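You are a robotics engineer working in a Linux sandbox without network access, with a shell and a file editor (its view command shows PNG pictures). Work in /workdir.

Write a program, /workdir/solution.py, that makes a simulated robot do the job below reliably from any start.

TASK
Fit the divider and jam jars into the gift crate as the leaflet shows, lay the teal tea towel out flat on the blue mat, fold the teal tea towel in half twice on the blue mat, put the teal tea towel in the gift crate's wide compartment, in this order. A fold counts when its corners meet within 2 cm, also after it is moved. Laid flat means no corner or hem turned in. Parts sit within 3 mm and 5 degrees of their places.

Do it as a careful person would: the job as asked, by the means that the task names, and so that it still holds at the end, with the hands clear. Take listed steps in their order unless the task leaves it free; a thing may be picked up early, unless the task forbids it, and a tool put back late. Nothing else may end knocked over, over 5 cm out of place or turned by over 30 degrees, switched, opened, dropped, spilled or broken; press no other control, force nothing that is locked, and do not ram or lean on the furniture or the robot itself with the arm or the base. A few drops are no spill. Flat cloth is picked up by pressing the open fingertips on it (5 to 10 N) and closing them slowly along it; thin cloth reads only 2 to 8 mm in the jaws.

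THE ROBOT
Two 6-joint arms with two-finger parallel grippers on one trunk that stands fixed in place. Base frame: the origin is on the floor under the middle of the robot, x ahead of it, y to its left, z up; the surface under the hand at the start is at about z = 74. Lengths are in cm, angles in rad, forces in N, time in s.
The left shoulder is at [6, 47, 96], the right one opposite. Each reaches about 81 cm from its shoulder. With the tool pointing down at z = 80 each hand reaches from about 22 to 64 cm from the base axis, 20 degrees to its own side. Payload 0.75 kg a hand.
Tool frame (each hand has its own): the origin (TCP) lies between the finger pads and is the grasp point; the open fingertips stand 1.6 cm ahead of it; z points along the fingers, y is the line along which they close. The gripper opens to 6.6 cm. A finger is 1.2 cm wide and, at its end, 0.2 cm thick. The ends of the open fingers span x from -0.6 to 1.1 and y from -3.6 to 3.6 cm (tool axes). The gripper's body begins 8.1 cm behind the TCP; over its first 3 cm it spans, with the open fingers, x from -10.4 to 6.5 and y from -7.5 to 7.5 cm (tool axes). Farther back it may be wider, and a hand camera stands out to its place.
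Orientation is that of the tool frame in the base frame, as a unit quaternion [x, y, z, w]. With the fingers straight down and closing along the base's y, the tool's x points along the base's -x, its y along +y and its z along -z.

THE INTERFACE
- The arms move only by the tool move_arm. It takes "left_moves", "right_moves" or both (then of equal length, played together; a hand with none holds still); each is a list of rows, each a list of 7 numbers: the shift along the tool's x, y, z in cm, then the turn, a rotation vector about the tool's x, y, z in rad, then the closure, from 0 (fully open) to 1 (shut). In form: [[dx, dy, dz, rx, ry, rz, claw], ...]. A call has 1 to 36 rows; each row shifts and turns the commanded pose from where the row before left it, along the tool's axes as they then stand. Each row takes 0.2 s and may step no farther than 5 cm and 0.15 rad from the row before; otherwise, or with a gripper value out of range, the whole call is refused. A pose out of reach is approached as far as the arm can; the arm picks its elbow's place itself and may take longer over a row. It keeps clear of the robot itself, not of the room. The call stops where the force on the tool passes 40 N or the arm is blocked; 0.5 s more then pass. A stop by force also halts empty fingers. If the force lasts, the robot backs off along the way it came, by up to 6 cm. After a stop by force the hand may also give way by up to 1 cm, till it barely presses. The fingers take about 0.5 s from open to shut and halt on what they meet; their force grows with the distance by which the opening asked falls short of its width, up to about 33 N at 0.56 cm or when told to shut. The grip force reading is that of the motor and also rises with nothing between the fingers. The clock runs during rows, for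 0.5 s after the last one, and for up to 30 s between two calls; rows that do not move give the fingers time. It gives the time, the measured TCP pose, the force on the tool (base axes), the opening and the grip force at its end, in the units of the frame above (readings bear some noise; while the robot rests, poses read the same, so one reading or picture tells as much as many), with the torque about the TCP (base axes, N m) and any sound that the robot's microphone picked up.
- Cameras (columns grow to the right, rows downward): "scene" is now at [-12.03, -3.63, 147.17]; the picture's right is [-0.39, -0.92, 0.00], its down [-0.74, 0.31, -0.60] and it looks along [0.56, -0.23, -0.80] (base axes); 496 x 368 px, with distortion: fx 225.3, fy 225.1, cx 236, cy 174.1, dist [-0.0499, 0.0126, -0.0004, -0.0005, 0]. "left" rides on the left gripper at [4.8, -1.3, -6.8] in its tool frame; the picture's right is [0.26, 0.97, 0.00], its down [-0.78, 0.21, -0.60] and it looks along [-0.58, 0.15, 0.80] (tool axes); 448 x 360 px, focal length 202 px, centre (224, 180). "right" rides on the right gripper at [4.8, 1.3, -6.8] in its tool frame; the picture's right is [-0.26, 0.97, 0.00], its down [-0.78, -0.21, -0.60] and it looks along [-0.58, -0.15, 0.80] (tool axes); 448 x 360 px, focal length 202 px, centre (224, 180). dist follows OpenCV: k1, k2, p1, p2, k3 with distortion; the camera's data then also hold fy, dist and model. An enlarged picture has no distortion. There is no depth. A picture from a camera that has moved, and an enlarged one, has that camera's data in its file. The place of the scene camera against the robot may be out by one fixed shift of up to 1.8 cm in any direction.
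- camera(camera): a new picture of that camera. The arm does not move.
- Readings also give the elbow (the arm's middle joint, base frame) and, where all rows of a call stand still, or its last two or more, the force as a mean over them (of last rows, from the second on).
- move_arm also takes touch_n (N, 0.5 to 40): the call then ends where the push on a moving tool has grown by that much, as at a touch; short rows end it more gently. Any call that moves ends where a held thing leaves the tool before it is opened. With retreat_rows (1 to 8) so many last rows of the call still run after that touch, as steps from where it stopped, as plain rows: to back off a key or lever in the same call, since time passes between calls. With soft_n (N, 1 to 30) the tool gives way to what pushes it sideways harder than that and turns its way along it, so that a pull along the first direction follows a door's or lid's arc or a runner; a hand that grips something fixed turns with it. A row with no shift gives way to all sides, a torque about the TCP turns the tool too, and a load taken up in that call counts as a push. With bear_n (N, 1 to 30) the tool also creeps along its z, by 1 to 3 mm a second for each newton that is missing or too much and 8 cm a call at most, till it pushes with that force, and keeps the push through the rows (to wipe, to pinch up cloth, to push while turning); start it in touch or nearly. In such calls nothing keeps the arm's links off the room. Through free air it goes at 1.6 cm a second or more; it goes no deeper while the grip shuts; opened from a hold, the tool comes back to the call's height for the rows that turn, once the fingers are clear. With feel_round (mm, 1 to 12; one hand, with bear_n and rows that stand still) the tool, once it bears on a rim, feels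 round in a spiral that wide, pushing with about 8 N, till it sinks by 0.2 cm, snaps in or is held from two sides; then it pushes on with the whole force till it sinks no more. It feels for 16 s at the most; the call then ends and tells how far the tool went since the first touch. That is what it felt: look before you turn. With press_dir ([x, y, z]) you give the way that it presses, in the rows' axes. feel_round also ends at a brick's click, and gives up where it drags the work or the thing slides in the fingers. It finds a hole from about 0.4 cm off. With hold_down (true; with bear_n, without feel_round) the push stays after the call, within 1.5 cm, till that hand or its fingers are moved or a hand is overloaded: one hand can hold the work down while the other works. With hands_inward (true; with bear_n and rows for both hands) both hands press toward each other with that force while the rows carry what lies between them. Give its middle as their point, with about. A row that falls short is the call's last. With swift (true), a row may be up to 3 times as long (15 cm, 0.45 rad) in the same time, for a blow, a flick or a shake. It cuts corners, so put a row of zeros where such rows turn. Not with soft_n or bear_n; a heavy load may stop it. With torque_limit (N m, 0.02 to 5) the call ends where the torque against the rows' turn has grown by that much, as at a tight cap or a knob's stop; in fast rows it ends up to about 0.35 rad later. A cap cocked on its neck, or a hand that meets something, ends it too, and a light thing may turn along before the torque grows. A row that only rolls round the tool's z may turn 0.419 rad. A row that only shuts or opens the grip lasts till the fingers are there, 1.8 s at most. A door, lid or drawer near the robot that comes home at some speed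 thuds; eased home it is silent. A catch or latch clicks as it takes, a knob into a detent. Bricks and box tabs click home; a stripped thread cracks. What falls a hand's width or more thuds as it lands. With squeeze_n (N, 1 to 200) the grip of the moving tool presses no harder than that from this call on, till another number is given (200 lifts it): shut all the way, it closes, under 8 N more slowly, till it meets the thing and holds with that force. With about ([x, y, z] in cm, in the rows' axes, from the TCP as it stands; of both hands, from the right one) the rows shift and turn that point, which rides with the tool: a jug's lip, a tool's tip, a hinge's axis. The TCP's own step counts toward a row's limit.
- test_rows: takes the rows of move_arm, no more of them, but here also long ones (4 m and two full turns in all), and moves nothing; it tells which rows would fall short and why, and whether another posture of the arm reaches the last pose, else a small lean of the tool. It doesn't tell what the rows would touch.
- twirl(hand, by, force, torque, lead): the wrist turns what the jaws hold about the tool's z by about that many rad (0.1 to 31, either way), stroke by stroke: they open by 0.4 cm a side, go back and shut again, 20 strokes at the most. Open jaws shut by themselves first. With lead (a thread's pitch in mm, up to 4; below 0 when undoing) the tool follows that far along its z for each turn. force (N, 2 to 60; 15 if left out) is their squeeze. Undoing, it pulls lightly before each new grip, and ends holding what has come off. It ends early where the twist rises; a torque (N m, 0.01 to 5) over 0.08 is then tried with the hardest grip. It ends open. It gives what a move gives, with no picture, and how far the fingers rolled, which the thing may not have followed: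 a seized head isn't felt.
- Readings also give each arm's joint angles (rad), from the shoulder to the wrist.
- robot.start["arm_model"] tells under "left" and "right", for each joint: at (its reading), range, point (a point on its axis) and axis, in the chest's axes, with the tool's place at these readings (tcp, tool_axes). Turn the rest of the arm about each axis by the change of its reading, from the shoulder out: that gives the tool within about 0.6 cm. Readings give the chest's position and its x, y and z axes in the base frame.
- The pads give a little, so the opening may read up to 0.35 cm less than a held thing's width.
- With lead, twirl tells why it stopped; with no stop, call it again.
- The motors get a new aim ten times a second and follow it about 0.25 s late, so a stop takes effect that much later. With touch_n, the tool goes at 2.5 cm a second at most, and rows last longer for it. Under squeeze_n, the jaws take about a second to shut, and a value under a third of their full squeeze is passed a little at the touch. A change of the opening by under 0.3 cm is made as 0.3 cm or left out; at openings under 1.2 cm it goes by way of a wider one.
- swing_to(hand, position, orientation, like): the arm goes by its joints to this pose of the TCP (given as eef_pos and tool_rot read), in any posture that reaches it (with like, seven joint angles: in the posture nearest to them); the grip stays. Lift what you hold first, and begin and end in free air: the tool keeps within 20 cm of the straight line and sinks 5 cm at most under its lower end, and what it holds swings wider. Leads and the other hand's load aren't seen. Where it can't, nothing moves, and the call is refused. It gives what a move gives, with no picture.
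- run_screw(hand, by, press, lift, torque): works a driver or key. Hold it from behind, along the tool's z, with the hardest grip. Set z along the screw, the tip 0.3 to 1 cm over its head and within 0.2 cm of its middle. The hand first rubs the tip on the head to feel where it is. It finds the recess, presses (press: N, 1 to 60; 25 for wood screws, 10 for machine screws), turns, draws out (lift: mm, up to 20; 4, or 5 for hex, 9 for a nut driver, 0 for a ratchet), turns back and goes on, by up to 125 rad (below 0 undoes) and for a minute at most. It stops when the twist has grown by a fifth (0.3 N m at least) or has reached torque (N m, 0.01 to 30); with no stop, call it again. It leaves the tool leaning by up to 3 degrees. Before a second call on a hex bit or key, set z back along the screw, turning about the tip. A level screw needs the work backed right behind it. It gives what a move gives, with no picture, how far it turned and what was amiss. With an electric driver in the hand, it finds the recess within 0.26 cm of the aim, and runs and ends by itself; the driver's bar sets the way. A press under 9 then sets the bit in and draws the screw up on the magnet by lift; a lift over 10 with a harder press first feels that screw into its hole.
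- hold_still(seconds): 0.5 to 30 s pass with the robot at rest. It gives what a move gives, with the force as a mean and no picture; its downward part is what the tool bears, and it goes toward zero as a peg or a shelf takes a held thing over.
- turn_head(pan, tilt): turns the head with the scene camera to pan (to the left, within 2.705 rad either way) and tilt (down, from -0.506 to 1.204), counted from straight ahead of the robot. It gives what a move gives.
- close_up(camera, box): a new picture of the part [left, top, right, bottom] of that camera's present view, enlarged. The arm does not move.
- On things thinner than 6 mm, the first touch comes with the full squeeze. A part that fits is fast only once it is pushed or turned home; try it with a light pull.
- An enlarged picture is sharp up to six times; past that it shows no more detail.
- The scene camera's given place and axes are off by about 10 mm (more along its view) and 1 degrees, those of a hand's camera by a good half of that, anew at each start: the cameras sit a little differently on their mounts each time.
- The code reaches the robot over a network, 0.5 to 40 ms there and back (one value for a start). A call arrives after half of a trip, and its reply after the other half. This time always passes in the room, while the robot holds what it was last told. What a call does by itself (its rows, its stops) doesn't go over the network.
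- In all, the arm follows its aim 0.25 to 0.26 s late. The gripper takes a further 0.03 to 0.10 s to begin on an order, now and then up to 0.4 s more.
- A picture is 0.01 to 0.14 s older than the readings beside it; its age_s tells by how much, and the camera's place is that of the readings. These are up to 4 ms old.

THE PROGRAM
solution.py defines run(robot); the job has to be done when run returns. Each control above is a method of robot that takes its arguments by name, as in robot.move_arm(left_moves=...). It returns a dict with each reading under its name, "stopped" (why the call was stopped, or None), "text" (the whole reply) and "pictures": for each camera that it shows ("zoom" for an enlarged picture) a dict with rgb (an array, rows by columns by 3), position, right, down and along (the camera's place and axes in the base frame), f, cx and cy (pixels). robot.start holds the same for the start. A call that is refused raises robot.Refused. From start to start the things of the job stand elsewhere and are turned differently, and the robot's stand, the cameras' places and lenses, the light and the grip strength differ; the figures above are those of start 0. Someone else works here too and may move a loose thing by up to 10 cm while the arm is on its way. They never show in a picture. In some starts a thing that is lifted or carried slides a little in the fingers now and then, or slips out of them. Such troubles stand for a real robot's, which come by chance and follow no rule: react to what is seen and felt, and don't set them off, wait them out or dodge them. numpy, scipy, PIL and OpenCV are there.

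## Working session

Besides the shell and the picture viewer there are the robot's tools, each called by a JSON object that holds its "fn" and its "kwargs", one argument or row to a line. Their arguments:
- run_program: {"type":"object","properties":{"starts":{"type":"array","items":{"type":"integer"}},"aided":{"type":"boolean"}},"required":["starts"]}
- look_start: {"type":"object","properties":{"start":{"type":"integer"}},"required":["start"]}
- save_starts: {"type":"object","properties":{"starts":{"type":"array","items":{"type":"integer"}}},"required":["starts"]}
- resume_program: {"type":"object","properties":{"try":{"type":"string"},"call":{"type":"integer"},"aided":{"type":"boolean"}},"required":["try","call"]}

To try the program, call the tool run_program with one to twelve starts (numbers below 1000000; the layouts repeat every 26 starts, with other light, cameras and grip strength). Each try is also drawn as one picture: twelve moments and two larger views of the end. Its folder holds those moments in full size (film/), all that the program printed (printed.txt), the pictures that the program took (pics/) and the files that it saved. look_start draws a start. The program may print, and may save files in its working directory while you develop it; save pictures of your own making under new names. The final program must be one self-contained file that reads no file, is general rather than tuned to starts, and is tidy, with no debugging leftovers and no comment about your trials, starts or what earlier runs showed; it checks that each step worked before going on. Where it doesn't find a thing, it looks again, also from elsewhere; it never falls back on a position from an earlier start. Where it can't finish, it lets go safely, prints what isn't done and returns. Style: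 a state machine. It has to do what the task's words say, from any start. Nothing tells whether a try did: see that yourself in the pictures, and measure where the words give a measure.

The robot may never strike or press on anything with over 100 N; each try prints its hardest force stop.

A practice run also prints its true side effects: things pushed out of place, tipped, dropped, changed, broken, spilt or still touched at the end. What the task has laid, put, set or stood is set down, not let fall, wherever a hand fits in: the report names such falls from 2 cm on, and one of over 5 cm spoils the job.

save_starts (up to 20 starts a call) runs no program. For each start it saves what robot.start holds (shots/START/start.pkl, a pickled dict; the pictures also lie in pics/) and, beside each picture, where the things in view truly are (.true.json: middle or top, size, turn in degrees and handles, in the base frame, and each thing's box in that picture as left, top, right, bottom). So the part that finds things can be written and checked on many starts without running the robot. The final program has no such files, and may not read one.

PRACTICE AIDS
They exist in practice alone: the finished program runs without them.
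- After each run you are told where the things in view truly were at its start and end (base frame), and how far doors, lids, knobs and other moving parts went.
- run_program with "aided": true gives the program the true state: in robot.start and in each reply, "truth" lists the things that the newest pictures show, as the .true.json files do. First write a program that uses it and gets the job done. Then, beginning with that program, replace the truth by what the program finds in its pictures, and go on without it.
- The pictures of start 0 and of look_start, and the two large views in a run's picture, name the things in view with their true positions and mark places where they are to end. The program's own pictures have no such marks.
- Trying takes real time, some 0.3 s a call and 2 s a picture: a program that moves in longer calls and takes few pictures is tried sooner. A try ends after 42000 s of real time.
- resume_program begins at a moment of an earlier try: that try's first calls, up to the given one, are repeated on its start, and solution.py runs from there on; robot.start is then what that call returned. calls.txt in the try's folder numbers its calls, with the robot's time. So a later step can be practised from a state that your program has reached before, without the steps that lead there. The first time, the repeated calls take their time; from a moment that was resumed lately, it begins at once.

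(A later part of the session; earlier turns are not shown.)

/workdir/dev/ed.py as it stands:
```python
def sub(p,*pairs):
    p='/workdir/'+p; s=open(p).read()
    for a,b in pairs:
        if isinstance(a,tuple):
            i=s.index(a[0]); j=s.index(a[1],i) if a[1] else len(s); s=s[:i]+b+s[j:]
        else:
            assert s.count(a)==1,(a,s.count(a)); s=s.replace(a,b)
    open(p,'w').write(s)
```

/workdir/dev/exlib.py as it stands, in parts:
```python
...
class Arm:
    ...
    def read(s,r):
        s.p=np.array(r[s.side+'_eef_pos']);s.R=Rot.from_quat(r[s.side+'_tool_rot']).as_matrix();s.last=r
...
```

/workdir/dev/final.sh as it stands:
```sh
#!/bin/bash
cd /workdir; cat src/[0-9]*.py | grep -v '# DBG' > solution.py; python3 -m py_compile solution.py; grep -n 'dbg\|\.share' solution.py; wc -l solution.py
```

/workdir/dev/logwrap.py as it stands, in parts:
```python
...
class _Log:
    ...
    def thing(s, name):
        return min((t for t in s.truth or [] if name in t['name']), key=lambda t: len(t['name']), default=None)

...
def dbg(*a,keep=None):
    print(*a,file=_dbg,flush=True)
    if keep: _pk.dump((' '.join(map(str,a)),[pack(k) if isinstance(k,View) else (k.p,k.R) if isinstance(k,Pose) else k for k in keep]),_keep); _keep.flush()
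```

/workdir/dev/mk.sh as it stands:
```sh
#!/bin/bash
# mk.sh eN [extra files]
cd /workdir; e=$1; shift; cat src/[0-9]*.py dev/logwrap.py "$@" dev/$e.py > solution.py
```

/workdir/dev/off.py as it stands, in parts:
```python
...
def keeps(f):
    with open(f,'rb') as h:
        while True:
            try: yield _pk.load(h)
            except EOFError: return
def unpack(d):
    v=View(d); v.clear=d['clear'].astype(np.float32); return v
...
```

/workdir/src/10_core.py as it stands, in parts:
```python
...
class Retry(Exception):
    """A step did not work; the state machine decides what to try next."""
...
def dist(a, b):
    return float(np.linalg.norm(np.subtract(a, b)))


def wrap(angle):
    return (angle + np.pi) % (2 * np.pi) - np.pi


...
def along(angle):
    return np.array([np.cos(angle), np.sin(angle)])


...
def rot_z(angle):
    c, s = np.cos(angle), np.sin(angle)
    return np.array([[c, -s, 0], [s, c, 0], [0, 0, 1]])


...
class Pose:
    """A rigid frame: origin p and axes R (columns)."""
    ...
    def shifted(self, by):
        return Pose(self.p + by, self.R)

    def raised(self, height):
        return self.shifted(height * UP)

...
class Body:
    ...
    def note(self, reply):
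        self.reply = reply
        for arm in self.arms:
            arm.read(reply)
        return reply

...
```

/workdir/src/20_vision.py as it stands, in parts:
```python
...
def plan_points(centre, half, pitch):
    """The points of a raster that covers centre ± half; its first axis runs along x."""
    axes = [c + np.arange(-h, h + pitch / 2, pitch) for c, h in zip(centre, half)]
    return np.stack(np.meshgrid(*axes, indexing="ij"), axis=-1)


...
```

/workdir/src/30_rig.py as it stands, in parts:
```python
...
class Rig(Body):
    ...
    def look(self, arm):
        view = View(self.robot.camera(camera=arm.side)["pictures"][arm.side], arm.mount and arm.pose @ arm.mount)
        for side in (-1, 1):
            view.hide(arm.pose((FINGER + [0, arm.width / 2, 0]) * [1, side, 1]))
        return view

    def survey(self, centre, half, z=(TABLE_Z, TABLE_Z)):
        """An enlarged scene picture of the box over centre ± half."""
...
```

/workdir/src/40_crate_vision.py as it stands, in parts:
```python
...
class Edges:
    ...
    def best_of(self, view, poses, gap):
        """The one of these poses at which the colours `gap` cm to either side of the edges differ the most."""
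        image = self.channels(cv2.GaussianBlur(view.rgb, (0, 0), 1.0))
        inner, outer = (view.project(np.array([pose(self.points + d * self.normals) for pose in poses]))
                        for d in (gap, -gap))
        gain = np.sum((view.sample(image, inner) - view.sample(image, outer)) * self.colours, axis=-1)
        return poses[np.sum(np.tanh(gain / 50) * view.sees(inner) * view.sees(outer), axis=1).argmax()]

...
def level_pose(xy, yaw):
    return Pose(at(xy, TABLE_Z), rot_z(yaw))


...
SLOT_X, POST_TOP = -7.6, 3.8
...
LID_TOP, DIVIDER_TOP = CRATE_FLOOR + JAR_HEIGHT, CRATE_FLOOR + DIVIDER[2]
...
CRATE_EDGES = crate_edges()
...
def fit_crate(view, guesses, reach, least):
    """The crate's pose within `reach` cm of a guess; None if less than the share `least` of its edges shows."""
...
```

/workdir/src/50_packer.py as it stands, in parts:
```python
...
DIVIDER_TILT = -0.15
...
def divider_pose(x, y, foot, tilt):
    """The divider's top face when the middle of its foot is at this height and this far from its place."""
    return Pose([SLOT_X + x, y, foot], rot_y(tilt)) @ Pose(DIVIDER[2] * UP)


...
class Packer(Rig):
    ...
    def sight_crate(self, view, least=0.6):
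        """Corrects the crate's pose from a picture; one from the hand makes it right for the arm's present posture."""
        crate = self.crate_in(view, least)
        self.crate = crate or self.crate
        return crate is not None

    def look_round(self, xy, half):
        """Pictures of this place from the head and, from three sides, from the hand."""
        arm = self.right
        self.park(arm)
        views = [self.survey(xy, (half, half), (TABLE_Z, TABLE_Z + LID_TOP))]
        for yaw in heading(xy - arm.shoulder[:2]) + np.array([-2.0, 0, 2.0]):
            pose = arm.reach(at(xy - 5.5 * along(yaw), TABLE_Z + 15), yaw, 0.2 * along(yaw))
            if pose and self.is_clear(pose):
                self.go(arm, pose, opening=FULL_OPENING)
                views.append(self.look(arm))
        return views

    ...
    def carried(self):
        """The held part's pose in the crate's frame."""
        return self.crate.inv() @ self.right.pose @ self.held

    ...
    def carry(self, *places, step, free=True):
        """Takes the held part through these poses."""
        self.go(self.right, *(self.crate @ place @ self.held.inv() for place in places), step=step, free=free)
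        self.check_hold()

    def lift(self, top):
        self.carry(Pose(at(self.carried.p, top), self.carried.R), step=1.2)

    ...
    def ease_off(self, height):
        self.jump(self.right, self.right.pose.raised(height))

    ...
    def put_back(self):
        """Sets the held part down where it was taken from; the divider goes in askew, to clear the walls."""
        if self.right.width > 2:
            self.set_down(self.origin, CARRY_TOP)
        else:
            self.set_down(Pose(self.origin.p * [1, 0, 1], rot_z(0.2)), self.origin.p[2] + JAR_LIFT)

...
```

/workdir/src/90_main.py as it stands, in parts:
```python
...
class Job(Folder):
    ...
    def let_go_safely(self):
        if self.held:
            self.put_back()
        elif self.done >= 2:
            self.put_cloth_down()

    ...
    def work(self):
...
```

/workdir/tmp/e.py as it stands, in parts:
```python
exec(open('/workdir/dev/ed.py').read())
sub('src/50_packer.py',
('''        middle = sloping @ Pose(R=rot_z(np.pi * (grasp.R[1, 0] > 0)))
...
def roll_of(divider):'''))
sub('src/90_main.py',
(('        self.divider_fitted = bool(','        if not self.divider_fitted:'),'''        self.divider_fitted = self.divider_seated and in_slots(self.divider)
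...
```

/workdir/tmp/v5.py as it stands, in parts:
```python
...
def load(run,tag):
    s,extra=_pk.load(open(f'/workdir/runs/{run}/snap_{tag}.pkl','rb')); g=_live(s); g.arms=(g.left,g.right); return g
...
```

```bash
cd /workdir && python3 - <<'E'
exec(open('/workdir/dev/ed.py').read())
sub('src/50_packer.py',
("""    def look_round(self, xy, half):
""",'''    def follow_crate(self):
        """Looks from the head, past the arm and what it holds, whether the crate has been shifted, and where to."""
        xy, yaw = self.crate.p[:2], self.crate.yaw
        view = self.survey(xy, (28, 28))
        places = plan_points(xy, (11, 11), 0.5).reshape(-1, 2)
        guesses = [CRATE_EDGES.best_of(view, [level_pose(place, yaw + a) for place in places], 0.35)
                   for a in np.linspace(-0.15, 0.15, 7)]
        crate = fit_crate(view, guesses, 1.0, 0.4)
        if crate and dist(crate.p[:2], xy) > 0.6:
            self.crate = crate

    def look_round(self, xy, half):
'''))
E
cat > dev/fc2.py <<'E'
exec(open('/workdir/dev/of2.py').read())
import time
rng=np.random.default_rng(0)
for run in sorted(glob.glob('/workdir/runs/279_*')):
    run=os.path.basename(run); g=load(run,0)
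    for tag,k in keeps(f'/workdir/runs/{run}/keep.pkl'):
        if tag!='head': continue
        true=Pose(*k[1]); out=[]
        for i in range(3):
            g.survey=lambda *a: unpack(k[0])
            g.crate=level_pose(true.p[:2]+rng.uniform(2,10)*along(rng.uniform(0,6.3)),true.yaw+rng.uniform(-.15,.15))
            t=time.time(); g.follow_crate(); out.append('%.2f/%.3f/%.2f'%(dist(g.crate.p,true.p),wrap(g.crate.yaw-true.yaw),fit_crate.share))
        print(run,*out,'%.1fs'%(time.time()-t))
E
python3 dev/fc2.py
```

```text
Traceback (most recent call last):
  File "/workdir/dev/fc2.py", line 5, in <module>
    run=os.path.basename(run); g=load(run,0)
                                 ~~~~^^^^^^^
  File "<string>", line 6, in load
  File "<string>", line 2525, in _live
KeyError: 'T'
```

```bash
cd /workdir && sed -i 's/^import time/import time; T=Job/' dev/fc2.py && python3 dev/fc2.py
```

```text
279_start0 0.10/-0.001/0.70 0.09/-0.001/0.70 0.10/-0.001/0.70 1.7s
279_start0 0.09/-0.001/0.84 0.09/-0.001/0.84 0.09/-0.001/0.84 1.8s
279_start1 0.13/0.003/0.69 0.13/0.003/0.69 0.14/0.003/0.69 1.6s
279_start1 0.13/0.004/0.76 0.12/0.004/0.76 0.13/0.004/0.76 1.8s
279_start13 0.25/0.000/0.91 0.25/0.000/0.91 0.25/0.000/0.91 1.8s
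279_start13 0.25/0.000/0.92 0.25/0.000/0.92 0.25/0.000/0.93 1.8s
279_start15 0.13/-0.000/0.70 0.13/-0.000/0.70 0.14/-0.000/0.70 1.8s
279_start15 0.12/-0.000/0.81 0.12/-0.000/0.81 0.12/-0.000/0.81 1.7s
279_start2 0.22/-0.000/0.72 0.21/-0.000/0.73 0.21/-0.000/0.73 1.8s
279_start2 0.20/-0.000/0.75 0.21/-0.000/0.74 0.21/-0.000/0.74 1.7s
279_start21 0.40/0.002/0.86 0.40/0.002/0.86 0.40/0.002/0.86 1.7s
279_start21 0.40/0.002/0.94 0.40/0.002/0.94 0.40/0.002/0.93 1.8s
279_start6 0.09/0.001/0.71 0.10/0.001/0.71 0.09/0.001/0.71 1.7s
279_start6 0.08/0.001/0.80 0.08/0.001/0.80 0.08/0.001/0.80 1.7s
279_start9 0.10/0.001/0.82 0.10/0.001/0.82 0.10/0.001/0.82 1.8s
279_start9 0.10/0.001/0.86 0.11/0.001/0.86 0.11/0.001/0.86 1.8s
```

```bash
cd /workdir && grep -n "def insert_divider" -A45 src/50_packer.py
```

```text
271:    def insert_divider(self, side):
272-        """Lands the divider on the nearer posts, slides one end to its wall so that the other clears the rim,
273-        and sweeps the low edge across until it catches in both slots."""
274-        self.lift(DIVIDER_TOP + 6.4)
275-        self.carry(divider_pose(0.75, -0.15 * side, 6.5, DIVIDER_TILT), step=1.0)
276-        self.divider = self.carried
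277-        self.sight_crate(self.look(self.right))
278-        self.carry(divider_pose(0.75, -0.15 * side, 4.7, DIVIDER_TILT), step=0.4)
279-        posts = self.seat(5, DIVIDER_TOP + 2) - DIVIDER[2]
280-        dbg('landed', self.carried([0, 0, -4.8]) - [SLOT_X, 0, 0])  # DBG
281-        self.ease_off(0.2)
282-        aim = self.sweep(divider_pose(0.7, 0.25 * side, posts - 0.05, DIVIDER_TILT), [0, side, 0])
283-        self.carry(aim.raised(-0.4), step=0.15, free=False)
284-        foot = self.carried.p[2] - DIVIDER[2]
285-        dbg('sweep drop %.2f' % (posts - foot))  # DBG
286-        seated = foot > posts - 0.75 and self.sweep_into_slots(min(posts, foot))
287-        dbg('seated', seated, self.carried.p)  # DBG
288-        if not seated:
289-            self.ease_off(0.5)
290-            self.level_divider()
291-        return seated
292-
293-    def sweep_into_slots(self, foot):
294-        self.carry(divider_pose(0.6, 0, foot - 0.4, DIVIDER_TILT), step=0.15, free=False)
295-        self.sweep(divider_pose(-0.25, 0, foot - 0.6, DIVIDER_TILT), [-1, 0, 0])
296-        self.carry(divider_pose(-0.4, 0, foot - 1.0, 0), divider_pose(-0.15, 0, foot - 1.4, 0), step=0.15, free=False)
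297-        return self.seat(5, DIVIDER_TOP - 0.3) < DIVIDER_TOP + 0.7
298-
299-    def level_divider(self):
300-        """Presses the divider on the crate's end wall, which levels it if it has turned in the fingers."""
301-        ledge = divider_pose(CRATE_WALL / 2 - CRATE_HALF[0] - SLOT_X, 0, CRATE_RIM, 0)
302-        self.lift(ledge.p[2] + 3.5)
303-        self.carry(ledge.raised(3.5), step=1.0)
304-        self.carry(ledge.raised(0.6), step=0.4, free=False)
305-        self.seat(5, ledge.p[2] - 0.5)
306-        dbg('levelled', self.carried.p - ledge.p)  # DBG
307-        self.ease_off(0.5)
308-
309-    def take_standing_divider(self, grasp):
310-        view = self.approach(self.crate @ self.divider @ grasp, 3.2, 5.5)
311-        if not shows_divider(view, self.crate @ self.divider) or not self.sight_crate(view):
312-            raise Retry("the divider is not where it was")
313-        self.take(self.crate @ self.divider, grasp, DIVIDER[0] - 0.1)
314-
315-    def fit_divider(self):
316-        grasp = self.grasp_for([Pose(self.divider.p, level_axes(self.divider)), divider_pose(0, 0, CRATE_FLOOR, 0),
```

```bash
cd /workdir && python3 - <<'E'
exec(open('/workdir/dev/ed.py').read())
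sub('src/50_packer.py',
("""    def insert_divider(self, side):
""",'''    def line_up(self, place):
        """Holds the divider at this pose and sights the crate from there, following it if it has been shifted."""
        for _ in range(3):
            self.lift(DIVIDER_TOP + 6.4)
            self.carry(place, step=1.0)
            self.divider = self.carried
            if self.sight_crate(self.look(self.right), 0.5):
                dbg('lined up %.2f' % fit_crate.share)  # DBG
                return
            dbg('lost crate %.2f' % fit_crate.share)  # DBG
            self.follow_crate()
        raise Retry("the crate is not where it was")

    def insert_divider(self, side):
'''),
("""        self.lift(DIVIDER_TOP + 6.4)
        self.carry(divider_pose(0.75, -0.15 * side, 6.5, DIVIDER_TILT), step=1.0)
        self.divider = self.carried
        self.sight_crate(self.look(self.right))
""","""        self.line_up(divider_pose(0.75, -0.15 * side, 6.5, DIVIDER_TILT))
"""),
("""            self.ease_off(0.5)
            self.level_divider()
""","""            self.loosen_divider()
            self.level_divider()
"""),
("""    def level_divider(self):
""",'''    def loosen_divider(self):
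        """A divider that has wedged crooked would hoist the crate; it works loose under a short, steady pull."""
        self.ease_off(0.5)
        self.carry(self.carried.raised(1.5), step=0.3, free=False)
        self.note(self.robot.hold_still(seconds=4))

    def level_divider(self):
'''))
sub('src/90_main.py',("""        if self.held:
            self.put_back()
""","""        if self.held:
            self.follow_crate()
            self.put_back()
"""))
E
cat > dev/fc.py <<'E'
class T(Job):
    n=0; until='place_jars'
    def tr(self,tag):
        self.survey(self.crate.p[:2], (28, 28)); c,d=self.robot.thing('gift crate'),self.robot.thing('divider')
        print(tag, c and (c['centre'],c['tilt']), d and (d['centre'][2],d['tilt']), end=' | ')
    def line_up(self, place):
        self.n+=1
        if self.n==3: self.crate=self.crate @ Pose([3.5,1.5,0])
        super().line_up(place)
        if self.n<3: self.crate=self.crate @ Pose([SLOT_X,0,0],rot_z(0.045*(-1)**self.n)) @ Pose([-SLOT_X,0,0])
    def loosen_divider(self):
        self.tr('\nstuck'); super().loosen_divider(); self.tr('loosened')
    def level_divider(self):
        super().level_divider(); self.tr('levelled')
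def run(robot):
    T(_Log(robot)).work()
E
bash dev/mk.sh fc dev/tw.py
```

```text
(no output)
```

{"fn": "run_program", "kwargs": {
  "starts": [132,88,41,7,3],
  "aided": true
}}

```text
start 132: the program ran to its end; ended at 131 s after 82 calls; force stops 0; side effects: none; picture: runs/280_start132/film.png
truly, at the start (base frame, cm): crate divider middle [50.6, -40.5, 77.0], turned -5.0 degrees; strawberry jam jar middle [62.7, -37.0, 78.0], turned -5.0 degrees; quince jam jar middle [56.6, -32.2, 78.0], turned -5.0 degrees; gooseberry jam jar middle [62.0, -45.9, 78.0], turned -5.0 degrees; rhubarb jam jar middle [55.2, -49.7, 78.0], turned -5.0 degrees; blackberry jam jar middle [55.9, -40.9, 78.0], turned -5.0 degrees; teal tea towel middle [47.5, 28.4, 75.5], its own corners [[52.0, 10.7, 74.1], [66.6, 19.8, 74.1], [28.9, 34.3, 74.1], [33.5, 22.2, 74.1]], 37% lying open; blue mat top [45.0, 3.0, 74.0], turned -90.0 degrees; gift crate's wide compartment top [56.7, -41.0, 74.6], turned -5.0 degrees; gift crate middle [53.1, -40.7, 76.1], turned -5.0 degrees
truly, at the end (base frame, cm): crate divider middle [45.4, -40.0, 77.0], turned -5.0 degrees; strawberry jam jar middle [62.6, -37.0, 78.0], turned -5.0 degrees; quince jam jar middle [56.5, -32.1, 78.0], turned -5.0 degrees; gooseberry jam jar middle [61.8, -45.9, 78.0], turned -5.0 degrees; rhubarb jam jar middle [54.9, -49.6, 78.0], turned -5.0 degrees; blackberry jam jar middle [55.7, -40.9, 78.0], turned -5.0 degrees; teal tea towel middle [47.5, 28.4, 75.5], its own corners [[52.0, 10.7, 74.1], [66.6, 19.8, 74.1], [28.9, 34.3, 74.1], [33.5, 22.2, 74.1]], 37% lying open; blue mat top [45.0, 3.0, 74.0], turned -90.0 degrees; gift crate's wide compartment top [56.4, -40.9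, 74.6], turned -5.0 degrees; gift crate middle [52.9, -40.6, 76.1], turned -5.0 degrees

start 88: the program ran to its end; ended at 680 s after 412 calls; force stops 0; side effects: none; picture: runs/280_start88/film.png
truly, at the start (base frame, cm): crate divider middle [47.2, -48.4, 77.0], turned 140.0 degrees; strawberry jam jar middle [35.3, -44.3, 78.0], turned 140.0 degrees; quince jam jar middle [37.5, -51.7, 78.0], turned 140.0 degrees; gooseberry jam jar middle [41.1, -37.4, 78.0], turned 140.0 degrees; rhubarb jam jar middle [48.8, -38.3, 78.0], turned 140.0 degrees; blackberry jam jar middle [43.2, -45.0, 78.0], turned 140.0 degrees; teal tea towel middle [44.0, 22.9, 75.5], its own corners [[47.5, 5.0, 74.1], [62.6, 13.2, 74.1], [25.8, 29.9, 74.1], [29.7, 17.5, 74.1]], 37% lying open; blue mat top [45.0, -7.0, 74.0], turned -90.0 degrees; gift crate's wide compartment top [42.6, -44.5, 74.6], turned 140.0 degrees; gift crate middle [45.3, -46.8, 76.1], turned 140.0 degrees
truly, at the end (base frame, cm): crate divider middle [53.7, -52.6, 77.0], turned 141.0 degrees; strawberry jam jar middle [37.6, -45.5, 78.0], turned 141.0 degrees; quince jam jar middle [39.9, -52.9, 78.0], turned 141.0 degrees; gooseberry jam jar middle [43.2, -38.5, 78.0], turned 141.0 degrees; rhubarb jam jar middle [50.9, -39.2, 78.0], turned 140.0 degrees; blackberry jam jar middle [45.5, -46.1, 78.0], turned 141.0 degrees; teal tea towel middle [44.0, 22.9, 75.5], its own corners [[47.5, 5.0, 74.1], [62.6, 13.2, 74.1], [25.8, 29.9, 74.1], [29.7, 17.5, 74.1]], 37% lying open; blue mat top [45.0, -7.0, 74.0], turned -90.0 degrees; gift crate's wide compartment top [44.9, -45.6, 74.6], turned 141.0 degrees; gift crate middle [47.7, -47.8, 76.1], turned 141.0 degrees

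stuck ([45.4, -46.8, 76.1], 0) (79.0, 9) | loosened ([45.4, -46.8, 76.1], 0) (80.7, 9) | levelled ([45.4, -46.8, 76.1], 0) (81.1, 0) | 
stuck ([45.6, -47.0, 76.1], 0) (79.0, 9) | loosened ([45.6, -47.0, 76.1], 0) (81.0, 9) | levelled ([45.6, -47.0, 76.1], 0) (81.1, 0) | 
stuck ([45.8, -47.1, 76.1], 0) (79.0, 9) | loosened ([45.8, -47.1, 76.1], 0) (81.0, 9) | levelled ([45.8, -47.1, 76.1], 0) (81.2, 0) | 
stuck ([46.1, -47.3, 76.1], 0) (79.0, 9) | loosened ([46.1, -47.3, 76.1], 0) (81.2, 9) | levelled ([46.2, -47.3, 76.1], 0) (81.1, 0) | place_divider: the divider does not go into its slots

stuck ([46.3, -47.3, 76.1], 0) (78.8, 8) | loosened ([46.3, -47.3, 76.1], 0) (80.7, 8) | levelled ([46.3, -47.3, 76.1], 0) (81.2, 0) | 
stuck ([46.5, -47.2, 76.1], 0) (78.8, 8) | loosened ([46.5, -47.2, 76.1], 0) (80.8, 8) | levelled ([46.5, -47.2, 76.1], 0) (81.1, 0) | 
stuck ([46.7, -47.3, 76.1], 0) (78.8, 8) | loosened ([46.7, -47.3, 76.1], 0) (80.8, 8) | levelled ([46.7, -47.3, 76.1], 0) (81.1, 0) | 
stuck ([47.0, -47.4, 76.1], 0) (78.8, 8) | loosened ([47.0, -47.4, 76.1], 0) (80.9, 8) | levelled ([47.0, -47.4, 76.1], 0) (81.2, 0) | place_divider: the divider does not go into its slots

stuck ([47.1, -47.4, 76.1], 0) (78.8, 8) | loosened ([47.1, -47.4, 76.1], 0) (80.8, 8) | levelled ([47.1, -47.4, 76.1], 0) (81.2, 0) | 
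stuck ([47.4, -47.3, 76.1], 0) (78.8, 8) | loosened ([47.4, -47.4, 76.1], 0) (80.8, 8) | levelled ([47.4, -47.4, 76.1], 0) (81.2, 0) |

start 41: the program ran to its end; ended at 130 s after 83 calls; force stops 0; side effects: none; picture: runs/280_start41/film.png
truly, at the start (base frame, cm): crate divider middle [51.0, -53.6, 77.0], turned 111.0 degrees; strawberry jam jar middle [42.5, -44.3, 78.0], turned 111.0 degrees; quince jam jar middle [40.9, -51.9, 78.0], turned 111.0 degrees; gooseberry jam jar middle [50.9, -41.0, 78.0], turned 111.0 degrees; rhubarb jam jar middle [57.3, -45.5, 78.0], turned 111.0 degrees; blackberry jam jar middle [49.1, -48.7, 78.0], turned 111.0 degrees; teal tea towel middle [47.2, 18.5, 75.5], its own corners [[54.6, 1.9, 74.1], [67.5, 13.2, 74.1], [27.9, 21.2, 74.1], [34.3, 10.1, 74.1]], 37% lying open; blue mat top [45.0, -7.0, 74.0], turned -90.0 degrees; gift crate's wide compartment top [48.8, -48.0, 74.6], turned 111.0 degrees; gift crate middle [50.1, -51.3, 76.1], turned 111.0 degrees
truly, at the end (base frame, cm): crate divider middle [53.1, -58.7, 77.0], turned 111.0 degrees; strawberry jam jar middle [42.7, -44.6, 78.0], turned 111.0 degrees; quince jam jar middle [41.0, -52.2, 78.0], turned 111.0 degrees; gooseberry jam jar middle [51.1, -41.3, 78.0], turned 111.0 degrees; rhubarb jam jar middle [57.5, -45.8, 78.0], turned 111.0 degrees; blackberry jam jar middle [49.2, -48.9, 78.0], turned 111.0 degrees; teal tea towel middle [47.2, 18.5, 75.5], its own corners [[54.6, 1.9, 74.1], [67.5, 13.2, 74.1], [27.9, 21.2, 74.1], [34.3, 10.1, 74.1]], 37% lying open; blue mat top [45.0, -7.0, 74.0], turned -90.0 degrees; gift crate's wide compartment top [49.0, -48.3, 74.6], turned 111.0 degrees; gift crate middle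 [50.3, -51.6, 76.1], turned 111.0 degrees

start 7: the program ran to its end; ended at 137 s after 84 calls; force stops 0; side effects: none; picture: runs/280_start7/film.png
truly, at the start (base frame, cm): crate divider middle [53.8, -39.8, 77.0], turned -86.0 degrees; strawberry jam jar middle [59.1, -51.3, 78.0], turned -86.0 degrees; quince jam jar middle [63.0, -44.5, 78.0], turned -86.0 degrees; gooseberry jam jar middle [50.2, -51.9, 78.0], turned -86.0 degrees; rhubarb jam jar middle [45.4, -45.7, 78.0], turned -86.0 degrees; blackberry jam jar middle [54.2, -45.1, 78.0], turned -86.0 degrees; teal tea towel middle [40.3, 27.7, 75.4], its own corners [[51.6, 13.1, 74.1], [61.3, 27.3, 74.1], [20.9, 25.6, 74.1], [29.0, 16.1, 74.1]], 37% lying open; blue mat top [45.0, 3.0, 74.0], turned -90.0 degrees; gift crate's wide compartment top [54.2, -45.9, 74.6], turned -86.0 degrees; gift crate middle [54.0, -42.3, 76.1], turned -86.0 degrees
truly, at the end (base frame, cm): crate divider middle [53.4, -34.5, 77.0], turned -86.0 degrees; strawberry jam jar middle [59.1, -51.1, 78.0], turned -86.0 degrees; quince jam jar middle [63.0, -44.3, 78.0], turned -86.0 degrees; gooseberry jam jar middle [50.2, -51.7, 78.0], turned -86.0 degrees; rhubarb jam jar middle [45.4, -45.5, 78.0], turned -86.0 degrees; blackberry jam jar middle [54.2, -44.9, 78.0], turned -86.0 degrees; teal tea towel middle [40.3, 27.7, 75.4], its own corners [[51.6, 13.1, 74.1], [61.3, 27.3, 74.1], [20.9, 25.6, 74.1], [29.0, 16.1, 74.1]], 37% lying open; blue mat top [45.0, 3.0, 74.0], turned -90.0 degrees; gift crate's wide compartment top [54.2, -45.6, 74.6], turned -86.0 degrees; gift crate middle [54.0, -42.1, 76.1], turned -86.0 degrees

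start 3: the program ran to its end; ended at 131 s after 83 calls; force stops 0; side effects: none; picture: runs/280_start3/film.png
truly, at the start (base frame, cm): crate divider middle [41.2, -50.1, 77.0], turned 91.0 degrees; strawberry jam jar middle [36.6, -38.4, 78.0], turned 91.0 degrees; quince jam jar middle [32.4, -44.9, 78.0], turned 91.0 degrees; gooseberry jam jar middle [45.6, -38.2, 78.0], turned 91.0 degrees; rhubarb jam jar middle [50.0, -44.7, 78.0], turned 91.0 degrees; blackberry jam jar middle [41.2, -44.8, 78.0], turned 91.0 degrees; teal tea towel middle [44.6, 17.2, 75.5], its own corners [[54.7, 1.9, 74.1], [65.5, 15.2, 74.1], [25.1, 16.7, 74.1], [33.4, 6.8, 74.1]], 37% lying open; blue mat top [45.0, -7.0, 74.0], turned -90.0 degrees; gift crate middle [41.2, -47.6, 76.1], turned 91.0 degrees; jam gift leaflet middle [75.8, -32.7, 87.3], turned -92.0 degrees
truly, at the end (base frame, cm): crate divider middle [41.0, -55.7, 77.0], turned 90.0 degrees; strawberry jam jar middle [36.5, -38.8, 78.0], turned 90.0 degrees; quince jam jar middle [32.3, -45.4, 78.0], turned 90.0 degrees; gooseberry jam jar middle [45.5, -38.8, 78.0], turned 90.0 degrees; rhubarb jam jar middle [49.9, -45.3, 78.0], turned 90.0 degrees; blackberry jam jar middle [41.0, -45.2, 78.0], turned 90.0 degrees; teal tea towel middle [44.6, 17.2, 75.5], its own corners [[54.7, 1.9, 74.1], [65.5, 15.2, 74.1], [25.1, 16.7, 74.1], [33.4, 6.8, 74.1]], 37% lying open; blue mat top [45.0, -7.0, 74.0], turned -90.0 degrees; gift crate's wide compartment top [41.1, -44.6, 74.6], turned 90.0 degrees; gift crate middle [41.1, -48.1, 76.1], turned 90.0 degrees
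```

```bash
cd /workdir && bash dev/final.sh; for r in runs/280_*; do echo $r $(grep -h "lined\|lost\|seated" $r/dbg.txt | cut -c1-34 | tr '\n' ';'); done
```

```text
2420 solution.py
runs/280_start132 lined up 1.00;seated True [-7.76 0.05 5.22];
runs/280_start3 lined up 0.97;seated True [-8.04 0.31 5.38];
runs/280_start41 lined up 0.97;seated True [-7.94 -0.14 5.41];
runs/280_start7 lined up 0.96;seated True [-7.8 -0.13 5.35];
runs/280_start88 lined up 0.83;seated False [-7.72 -0.22 6.79];lined up 0.87;seated False [-7.8 -0.68 6.7 ];lost crate 0.05;lined up 0.90;seated False [-7.78 -0.35 6.67];lined up 0.92;seated False [-8. -0.53 6.59];lined up 0.84;seated False [-7.78 -0.33 7.13];lined up 0.84;seated False [-7.84 -0.36 7.1 ];lined up 0.90;seated False [-7.9 -0.33 7.04];lined up 0.89;seated False [-7.92 -0.45 7.06];lined up 0.85;seated False [-7.77 -0.32 7. ];lined up 0.83;seated False [-7.87 -0.26 6.98];lined up 0.89;seated True [-8.13 -0.32 5.17];
```

```bash
cd /workdir && md5sum solution.py tmp/solution_270.py && wc -l solution.py && ls runs | tail -8 && sed -n 1,140p runs/280_start88/dbg.txt | cut -c1-220
```

```text
fa9a0558fab9c4f9e37dce58c70bc6c3  solution.py
05c2abae16f9edafc4fffd9066695a15  tmp/solution_270.py
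2420 solution.py
279_start21
279_start6
279_start9
280_start132
280_start3
280_start41
280_start7
280_start88
STATE set_up 0
SNAP 0 call 0
cal 9 0.31
cal 9 0.31
STATE leaflet 42
SNAP 42 call 42
STATE check_crate 44
SNAP 44 call 44
crate two views ['red', 'yellow', 'green', 'purple', 'pink']
divider at [[array([-2.47, -3.48,  5.41,  0.  ]), array([-2.59, -0.25,  5.41,  0.  ])], [array([-0.27, -3.3 ,  7.41,  0.  ]), array([-1.87, -0.76,  7.41,  0.  ])], [array([ 1.04, -3.17,  8.61,  0.  ]), array([-1.45, -1.0
STATE place_divider 50
SNAP 50 call 50
take 1.12 [ 0.09 -0.12 -0.04]
lined up 0.83
  true div [-7.08  3.46  5.3 ] 12 reckoned [-7.15 -0.18  4.75]
landed [ 0.82 -0.19  2.38]
sweep 0.3 [0.99 0.49 2.24] [17.8 -0.7 -3.8]
sweep drop 0.20
sweep 0.7 [-0.17 -0.14  2.08] [-25.9   6.5  17.6]
  true div [-7.64  3.51  5.  ] 9 reckoned [-7.77 -0.23  4.39]
seated False [-7.72 -0.22  6.79]
  true div [-14.34   4.02   6.6 ] 0 reckoned [-14.58  -0.     6.45]
levelled [-0.18  0.01 -0.15]
lined up 0.87
  true div [-7.55  3.71  5.1 ] 12 reckoned [-7.29  0.04  4.45]
landed [0.67 0.04 2.08]
sweep 0.3 [ 0.89 -0.62  2.04] [-13.2   0.9   3.4]
sweep drop 0.07
sweep 0.7 [-0.27 -0.87  1.98] [-16.6   7.7  13.3]
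  true div [-7.69  2.94  5.  ] 9 reckoned [-7.85 -0.72  4.3 ]
seated False [-7.8  -0.68  6.7 ]
  true div [-14.47   3.4    6.6 ] 0 reckoned [-14.61   0.04   6.36]
levelled [-0.2   0.04 -0.24]
lost crate 0.05
lined up 0.90
  true div [-7.89  3.17  5.4 ] 11 reckoned [-7.77 -0.42  4.8 ]
landed [ 0.16 -0.45  2.42]
sweep 0.3 [0.77 0.38 2.36] [16.2 -1.9 -6.4]
sweep drop 0.38
sweep 0.5 [-0.19 -0.38  1.98] [-22.7   7.3  11.8]
  true div [-7.73  3.3   5.  ] 9 reckoned [-7.84 -0.38  4.27]
seated False [-7.78 -0.35  6.67]
  true div [-14.44   3.68   6.6 ] 0 reckoned [-14.58   0.03   6.33]
levelled [-0.17  0.03 -0.27]
lined up 0.92
  true div [-7.73  3.3   5.3 ] 11 reckoned [-7.7  -0.32  4.56]
landed [ 0.23 -0.34  2.18]
sweep 0.3 [ 0.46 -0.51  2.06] [-11.8   1.3   2. ]
sweep drop 0.30
sweep 0.5 [-0.4  -0.57  1.89] [-18.2   6.9  13.6]
  true div [-7.68  3.09  5.  ] 9 reckoned [-8.05 -0.58  4.19]
seated False [-8.   -0.53  6.59]
  true div [-14.22   3.73   6.6 ] 0 reckoned [-14.66   0.15   6.24]
levelled [-0.25  0.15 -0.36]
RETRY place_divider the divider does not go into its slots
  true div [-2.74  3.58  5.1 ] 9 reckoned [-2.38  0.    4.18]
STATE check_crate 174
SNAP 174 call 174
crate two views ['red', 'yellow', 'green', 'purple', 'pink']
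divider at [[array([-5.65,  4.66,  5.41,  0.38]), array([-3.28,  1.11,  5.41,  0.28])], [array([-3.19,  4.13,  7.41,  0.38]), array([-2.74,  2.34,  7.41,  0.28])], [array([-1.72,  3.82,  8.61,  0.38]), array([-2.41,  3.0
STATE check_divider 180
SNAP 180 call 180
DIV 188 (array([-2.8,  3.2,  5. ]), -3, array([-0.21,  0.15]), 67) true (array([-3. ,  3.3,  5. ]), 9)
STATE place_divider 188
SNAP 188 call 188
take 1.12 [ 0.03  0.01 -0.06]
lined up 0.84
  true div [-7.22  0.21  6.4 ] 9 reckoned [-7.3  -0.18  6.39]
landed [ 0.67 -0.19  4.02]
sweep 0.3 [0.67 0.39 3.99] [17.5 -2.  -4.6]
sweep drop 0.50
sweep 0.5 [-0.15 -0.09  2.83] [-17.3   4.6   5.4]
  true div [-7.64  0.24  4.8 ] 8 reckoned [-7.83 -0.36  4.73]
seated False [-7.78 -0.33  7.13]
  true div [-14.51   0.49   6.6 ] 0 reckoned [-14.7   -0.01   6.57]
levelled [-0.29  0.   -0.03]
lined up 0.84
  true div [-7.12  0.55  4.9 ] 12 reckoned [-7.16  0.    4.81]
landed [ 0.8  -0.    2.43]
sweep 0.7 [ 0.45 -0.14  2.43] [-12.3  -3.2   7.5]
sweep drop 0.02
sweep 0.3 [-0.2  -0.36  2.4 ] [-21.    4.9  11.7]
  true div [-7.7   0.45  4.8 ] 8 reckoned [-7.88 -0.38  4.7 ]
seated False [-7.84 -0.36  7.1 ]
  true div [-14.41   0.95   6.6 ] 0 reckoned [-14.56   0.09   6.51]
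levelled [-0.15  0.1  -0.09]
lined up 0.90
  true div [-7.15  0.25  6.4 ] 9 reckoned [-7.14 -0.3   6.33]
landed [ 0.82 -0.3   3.96]
sweep 0.3 [0.6  0.45 4.03] [18.2 -2.1 -5.1]
sweep drop 0.44
sweep 0.3 [-0.18 -0.1   2.87] [-19.3   4.    3.2]
  true div [-7.72  0.31  4.8 ] 8 reckoned [-7.94 -0.36  4.64]
seated False [-7.9  -0.33  7.04]
  true div [-14.36   0.73   6.6 ] 0 reckoned [-14.56   0.05   6.45]
levelled [-0.17  0.06 -0.15]
lined up 0.89
  true div [-7.27  0.55  4.9 ] 12 reckoned [-7.18 -0.03  4.77]
landed [ 0.79 -0.04  2.39]
sweep 0.7 [ 0.04 -0.29  2.38] [-12.6  -4.    5.4]
sweep drop 0.05
sweep 0.3 [-0.2  -0.4   2.36] [-23.2   6.2  11.5]
  true div [-7.65  0.24  4.8 ] 8 reckoned [-7.97 -0.49  4.66]
seated False [-7.92 -0.45  7.06]
  true div [-14.28   0.79   6.6 ] 0 reckoned [-14.59   0.14   6.49]
levelled [-0.18  0.15 -0.11]
RETRY place_divider the divider does not go into its slots
  true div [-2.5   0.55  4.8 ] 8 reckoned [-2.63 -0.03  4.67]
STATE check_crate 308
SNAP 308 call 308
crate two views ['red', 'yellow', 'green', 'purple', 'pink']
divider at [[array([-5.04,  1.43,  5.41,  0.36]), array([-3.57,  0.07,  5.41,  0.27])], [array([-2.33,  0.28,  7.41,  0.36]), array([-1.84, -2.63,  7.41,  0.28])], [array([-1.03,  0.53,  8.61,  0.36]), array([-2.66,  2.2
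STATE check_divider 314
SNAP 314 call 314
DIV 322 (array([-2.6,  0.3,  4.7]), -1, array([-0.21,  0.14]), 64) true (array([-2.8,  0.4,  4.8]), 8)
STATE place_divider 322
SNAP 322 call 322
take 1.12 [ 0.06  0.02 -0.09]
lined up 0.85
  true div [-7.3   0.27  6.4 ] 9 reckoned [-7.33 -0.16  6.29]
landed [ 0.62 -0.16  3.92]
sweep 0.3 [0.73 0.39 4.05] [16.5 -1.9 -4.4]
sweep drop 0.41
sweep 0.3 [-0.19 -0.18  2.92] [-19.4   4.9   3.4]
  true div [-7.65  0.24  4.8 ] 8 reckoned [-7.82 -0.36  4.6 ]
seated False [-7.77 -0.32  7.  ]
  true div [-14.43   0.66   6.6 ] 0 reckoned [-14.53   0.16   6.46]
levelled [-0.12  0.16 -0.14]
lined up 0.83
  true div [-7.27  0.55  4.9 ] 12 reckoned [-7.27  0.02  4.69]
landed [0.68 0.02 2.32]
sweep 0.9000000000000001 [ 0.34 -0.26  2.31] [-19.5  -3.    5. ]
sweep drop 0.01
sweep 0.5 [-0.22 -0.39  2.27] [-23.4   7.4  12.8]
  true div [-7.62  0.52  4.8 ] 8 reckoned [-7.92 -0.31  4.58]
seated False [-7.87 -0.26  6.98]
  true div [-14.28   0.79   6.6 ] 0 reckoned [-14.56   0.14   6.4 ]
levelled [-0.14  0.15 -0.2 ]
lined up 0.89
  true div [-7.62 -0.12  6.1 ] 9 reckoned [-7.61 -0.56  5.91]
```

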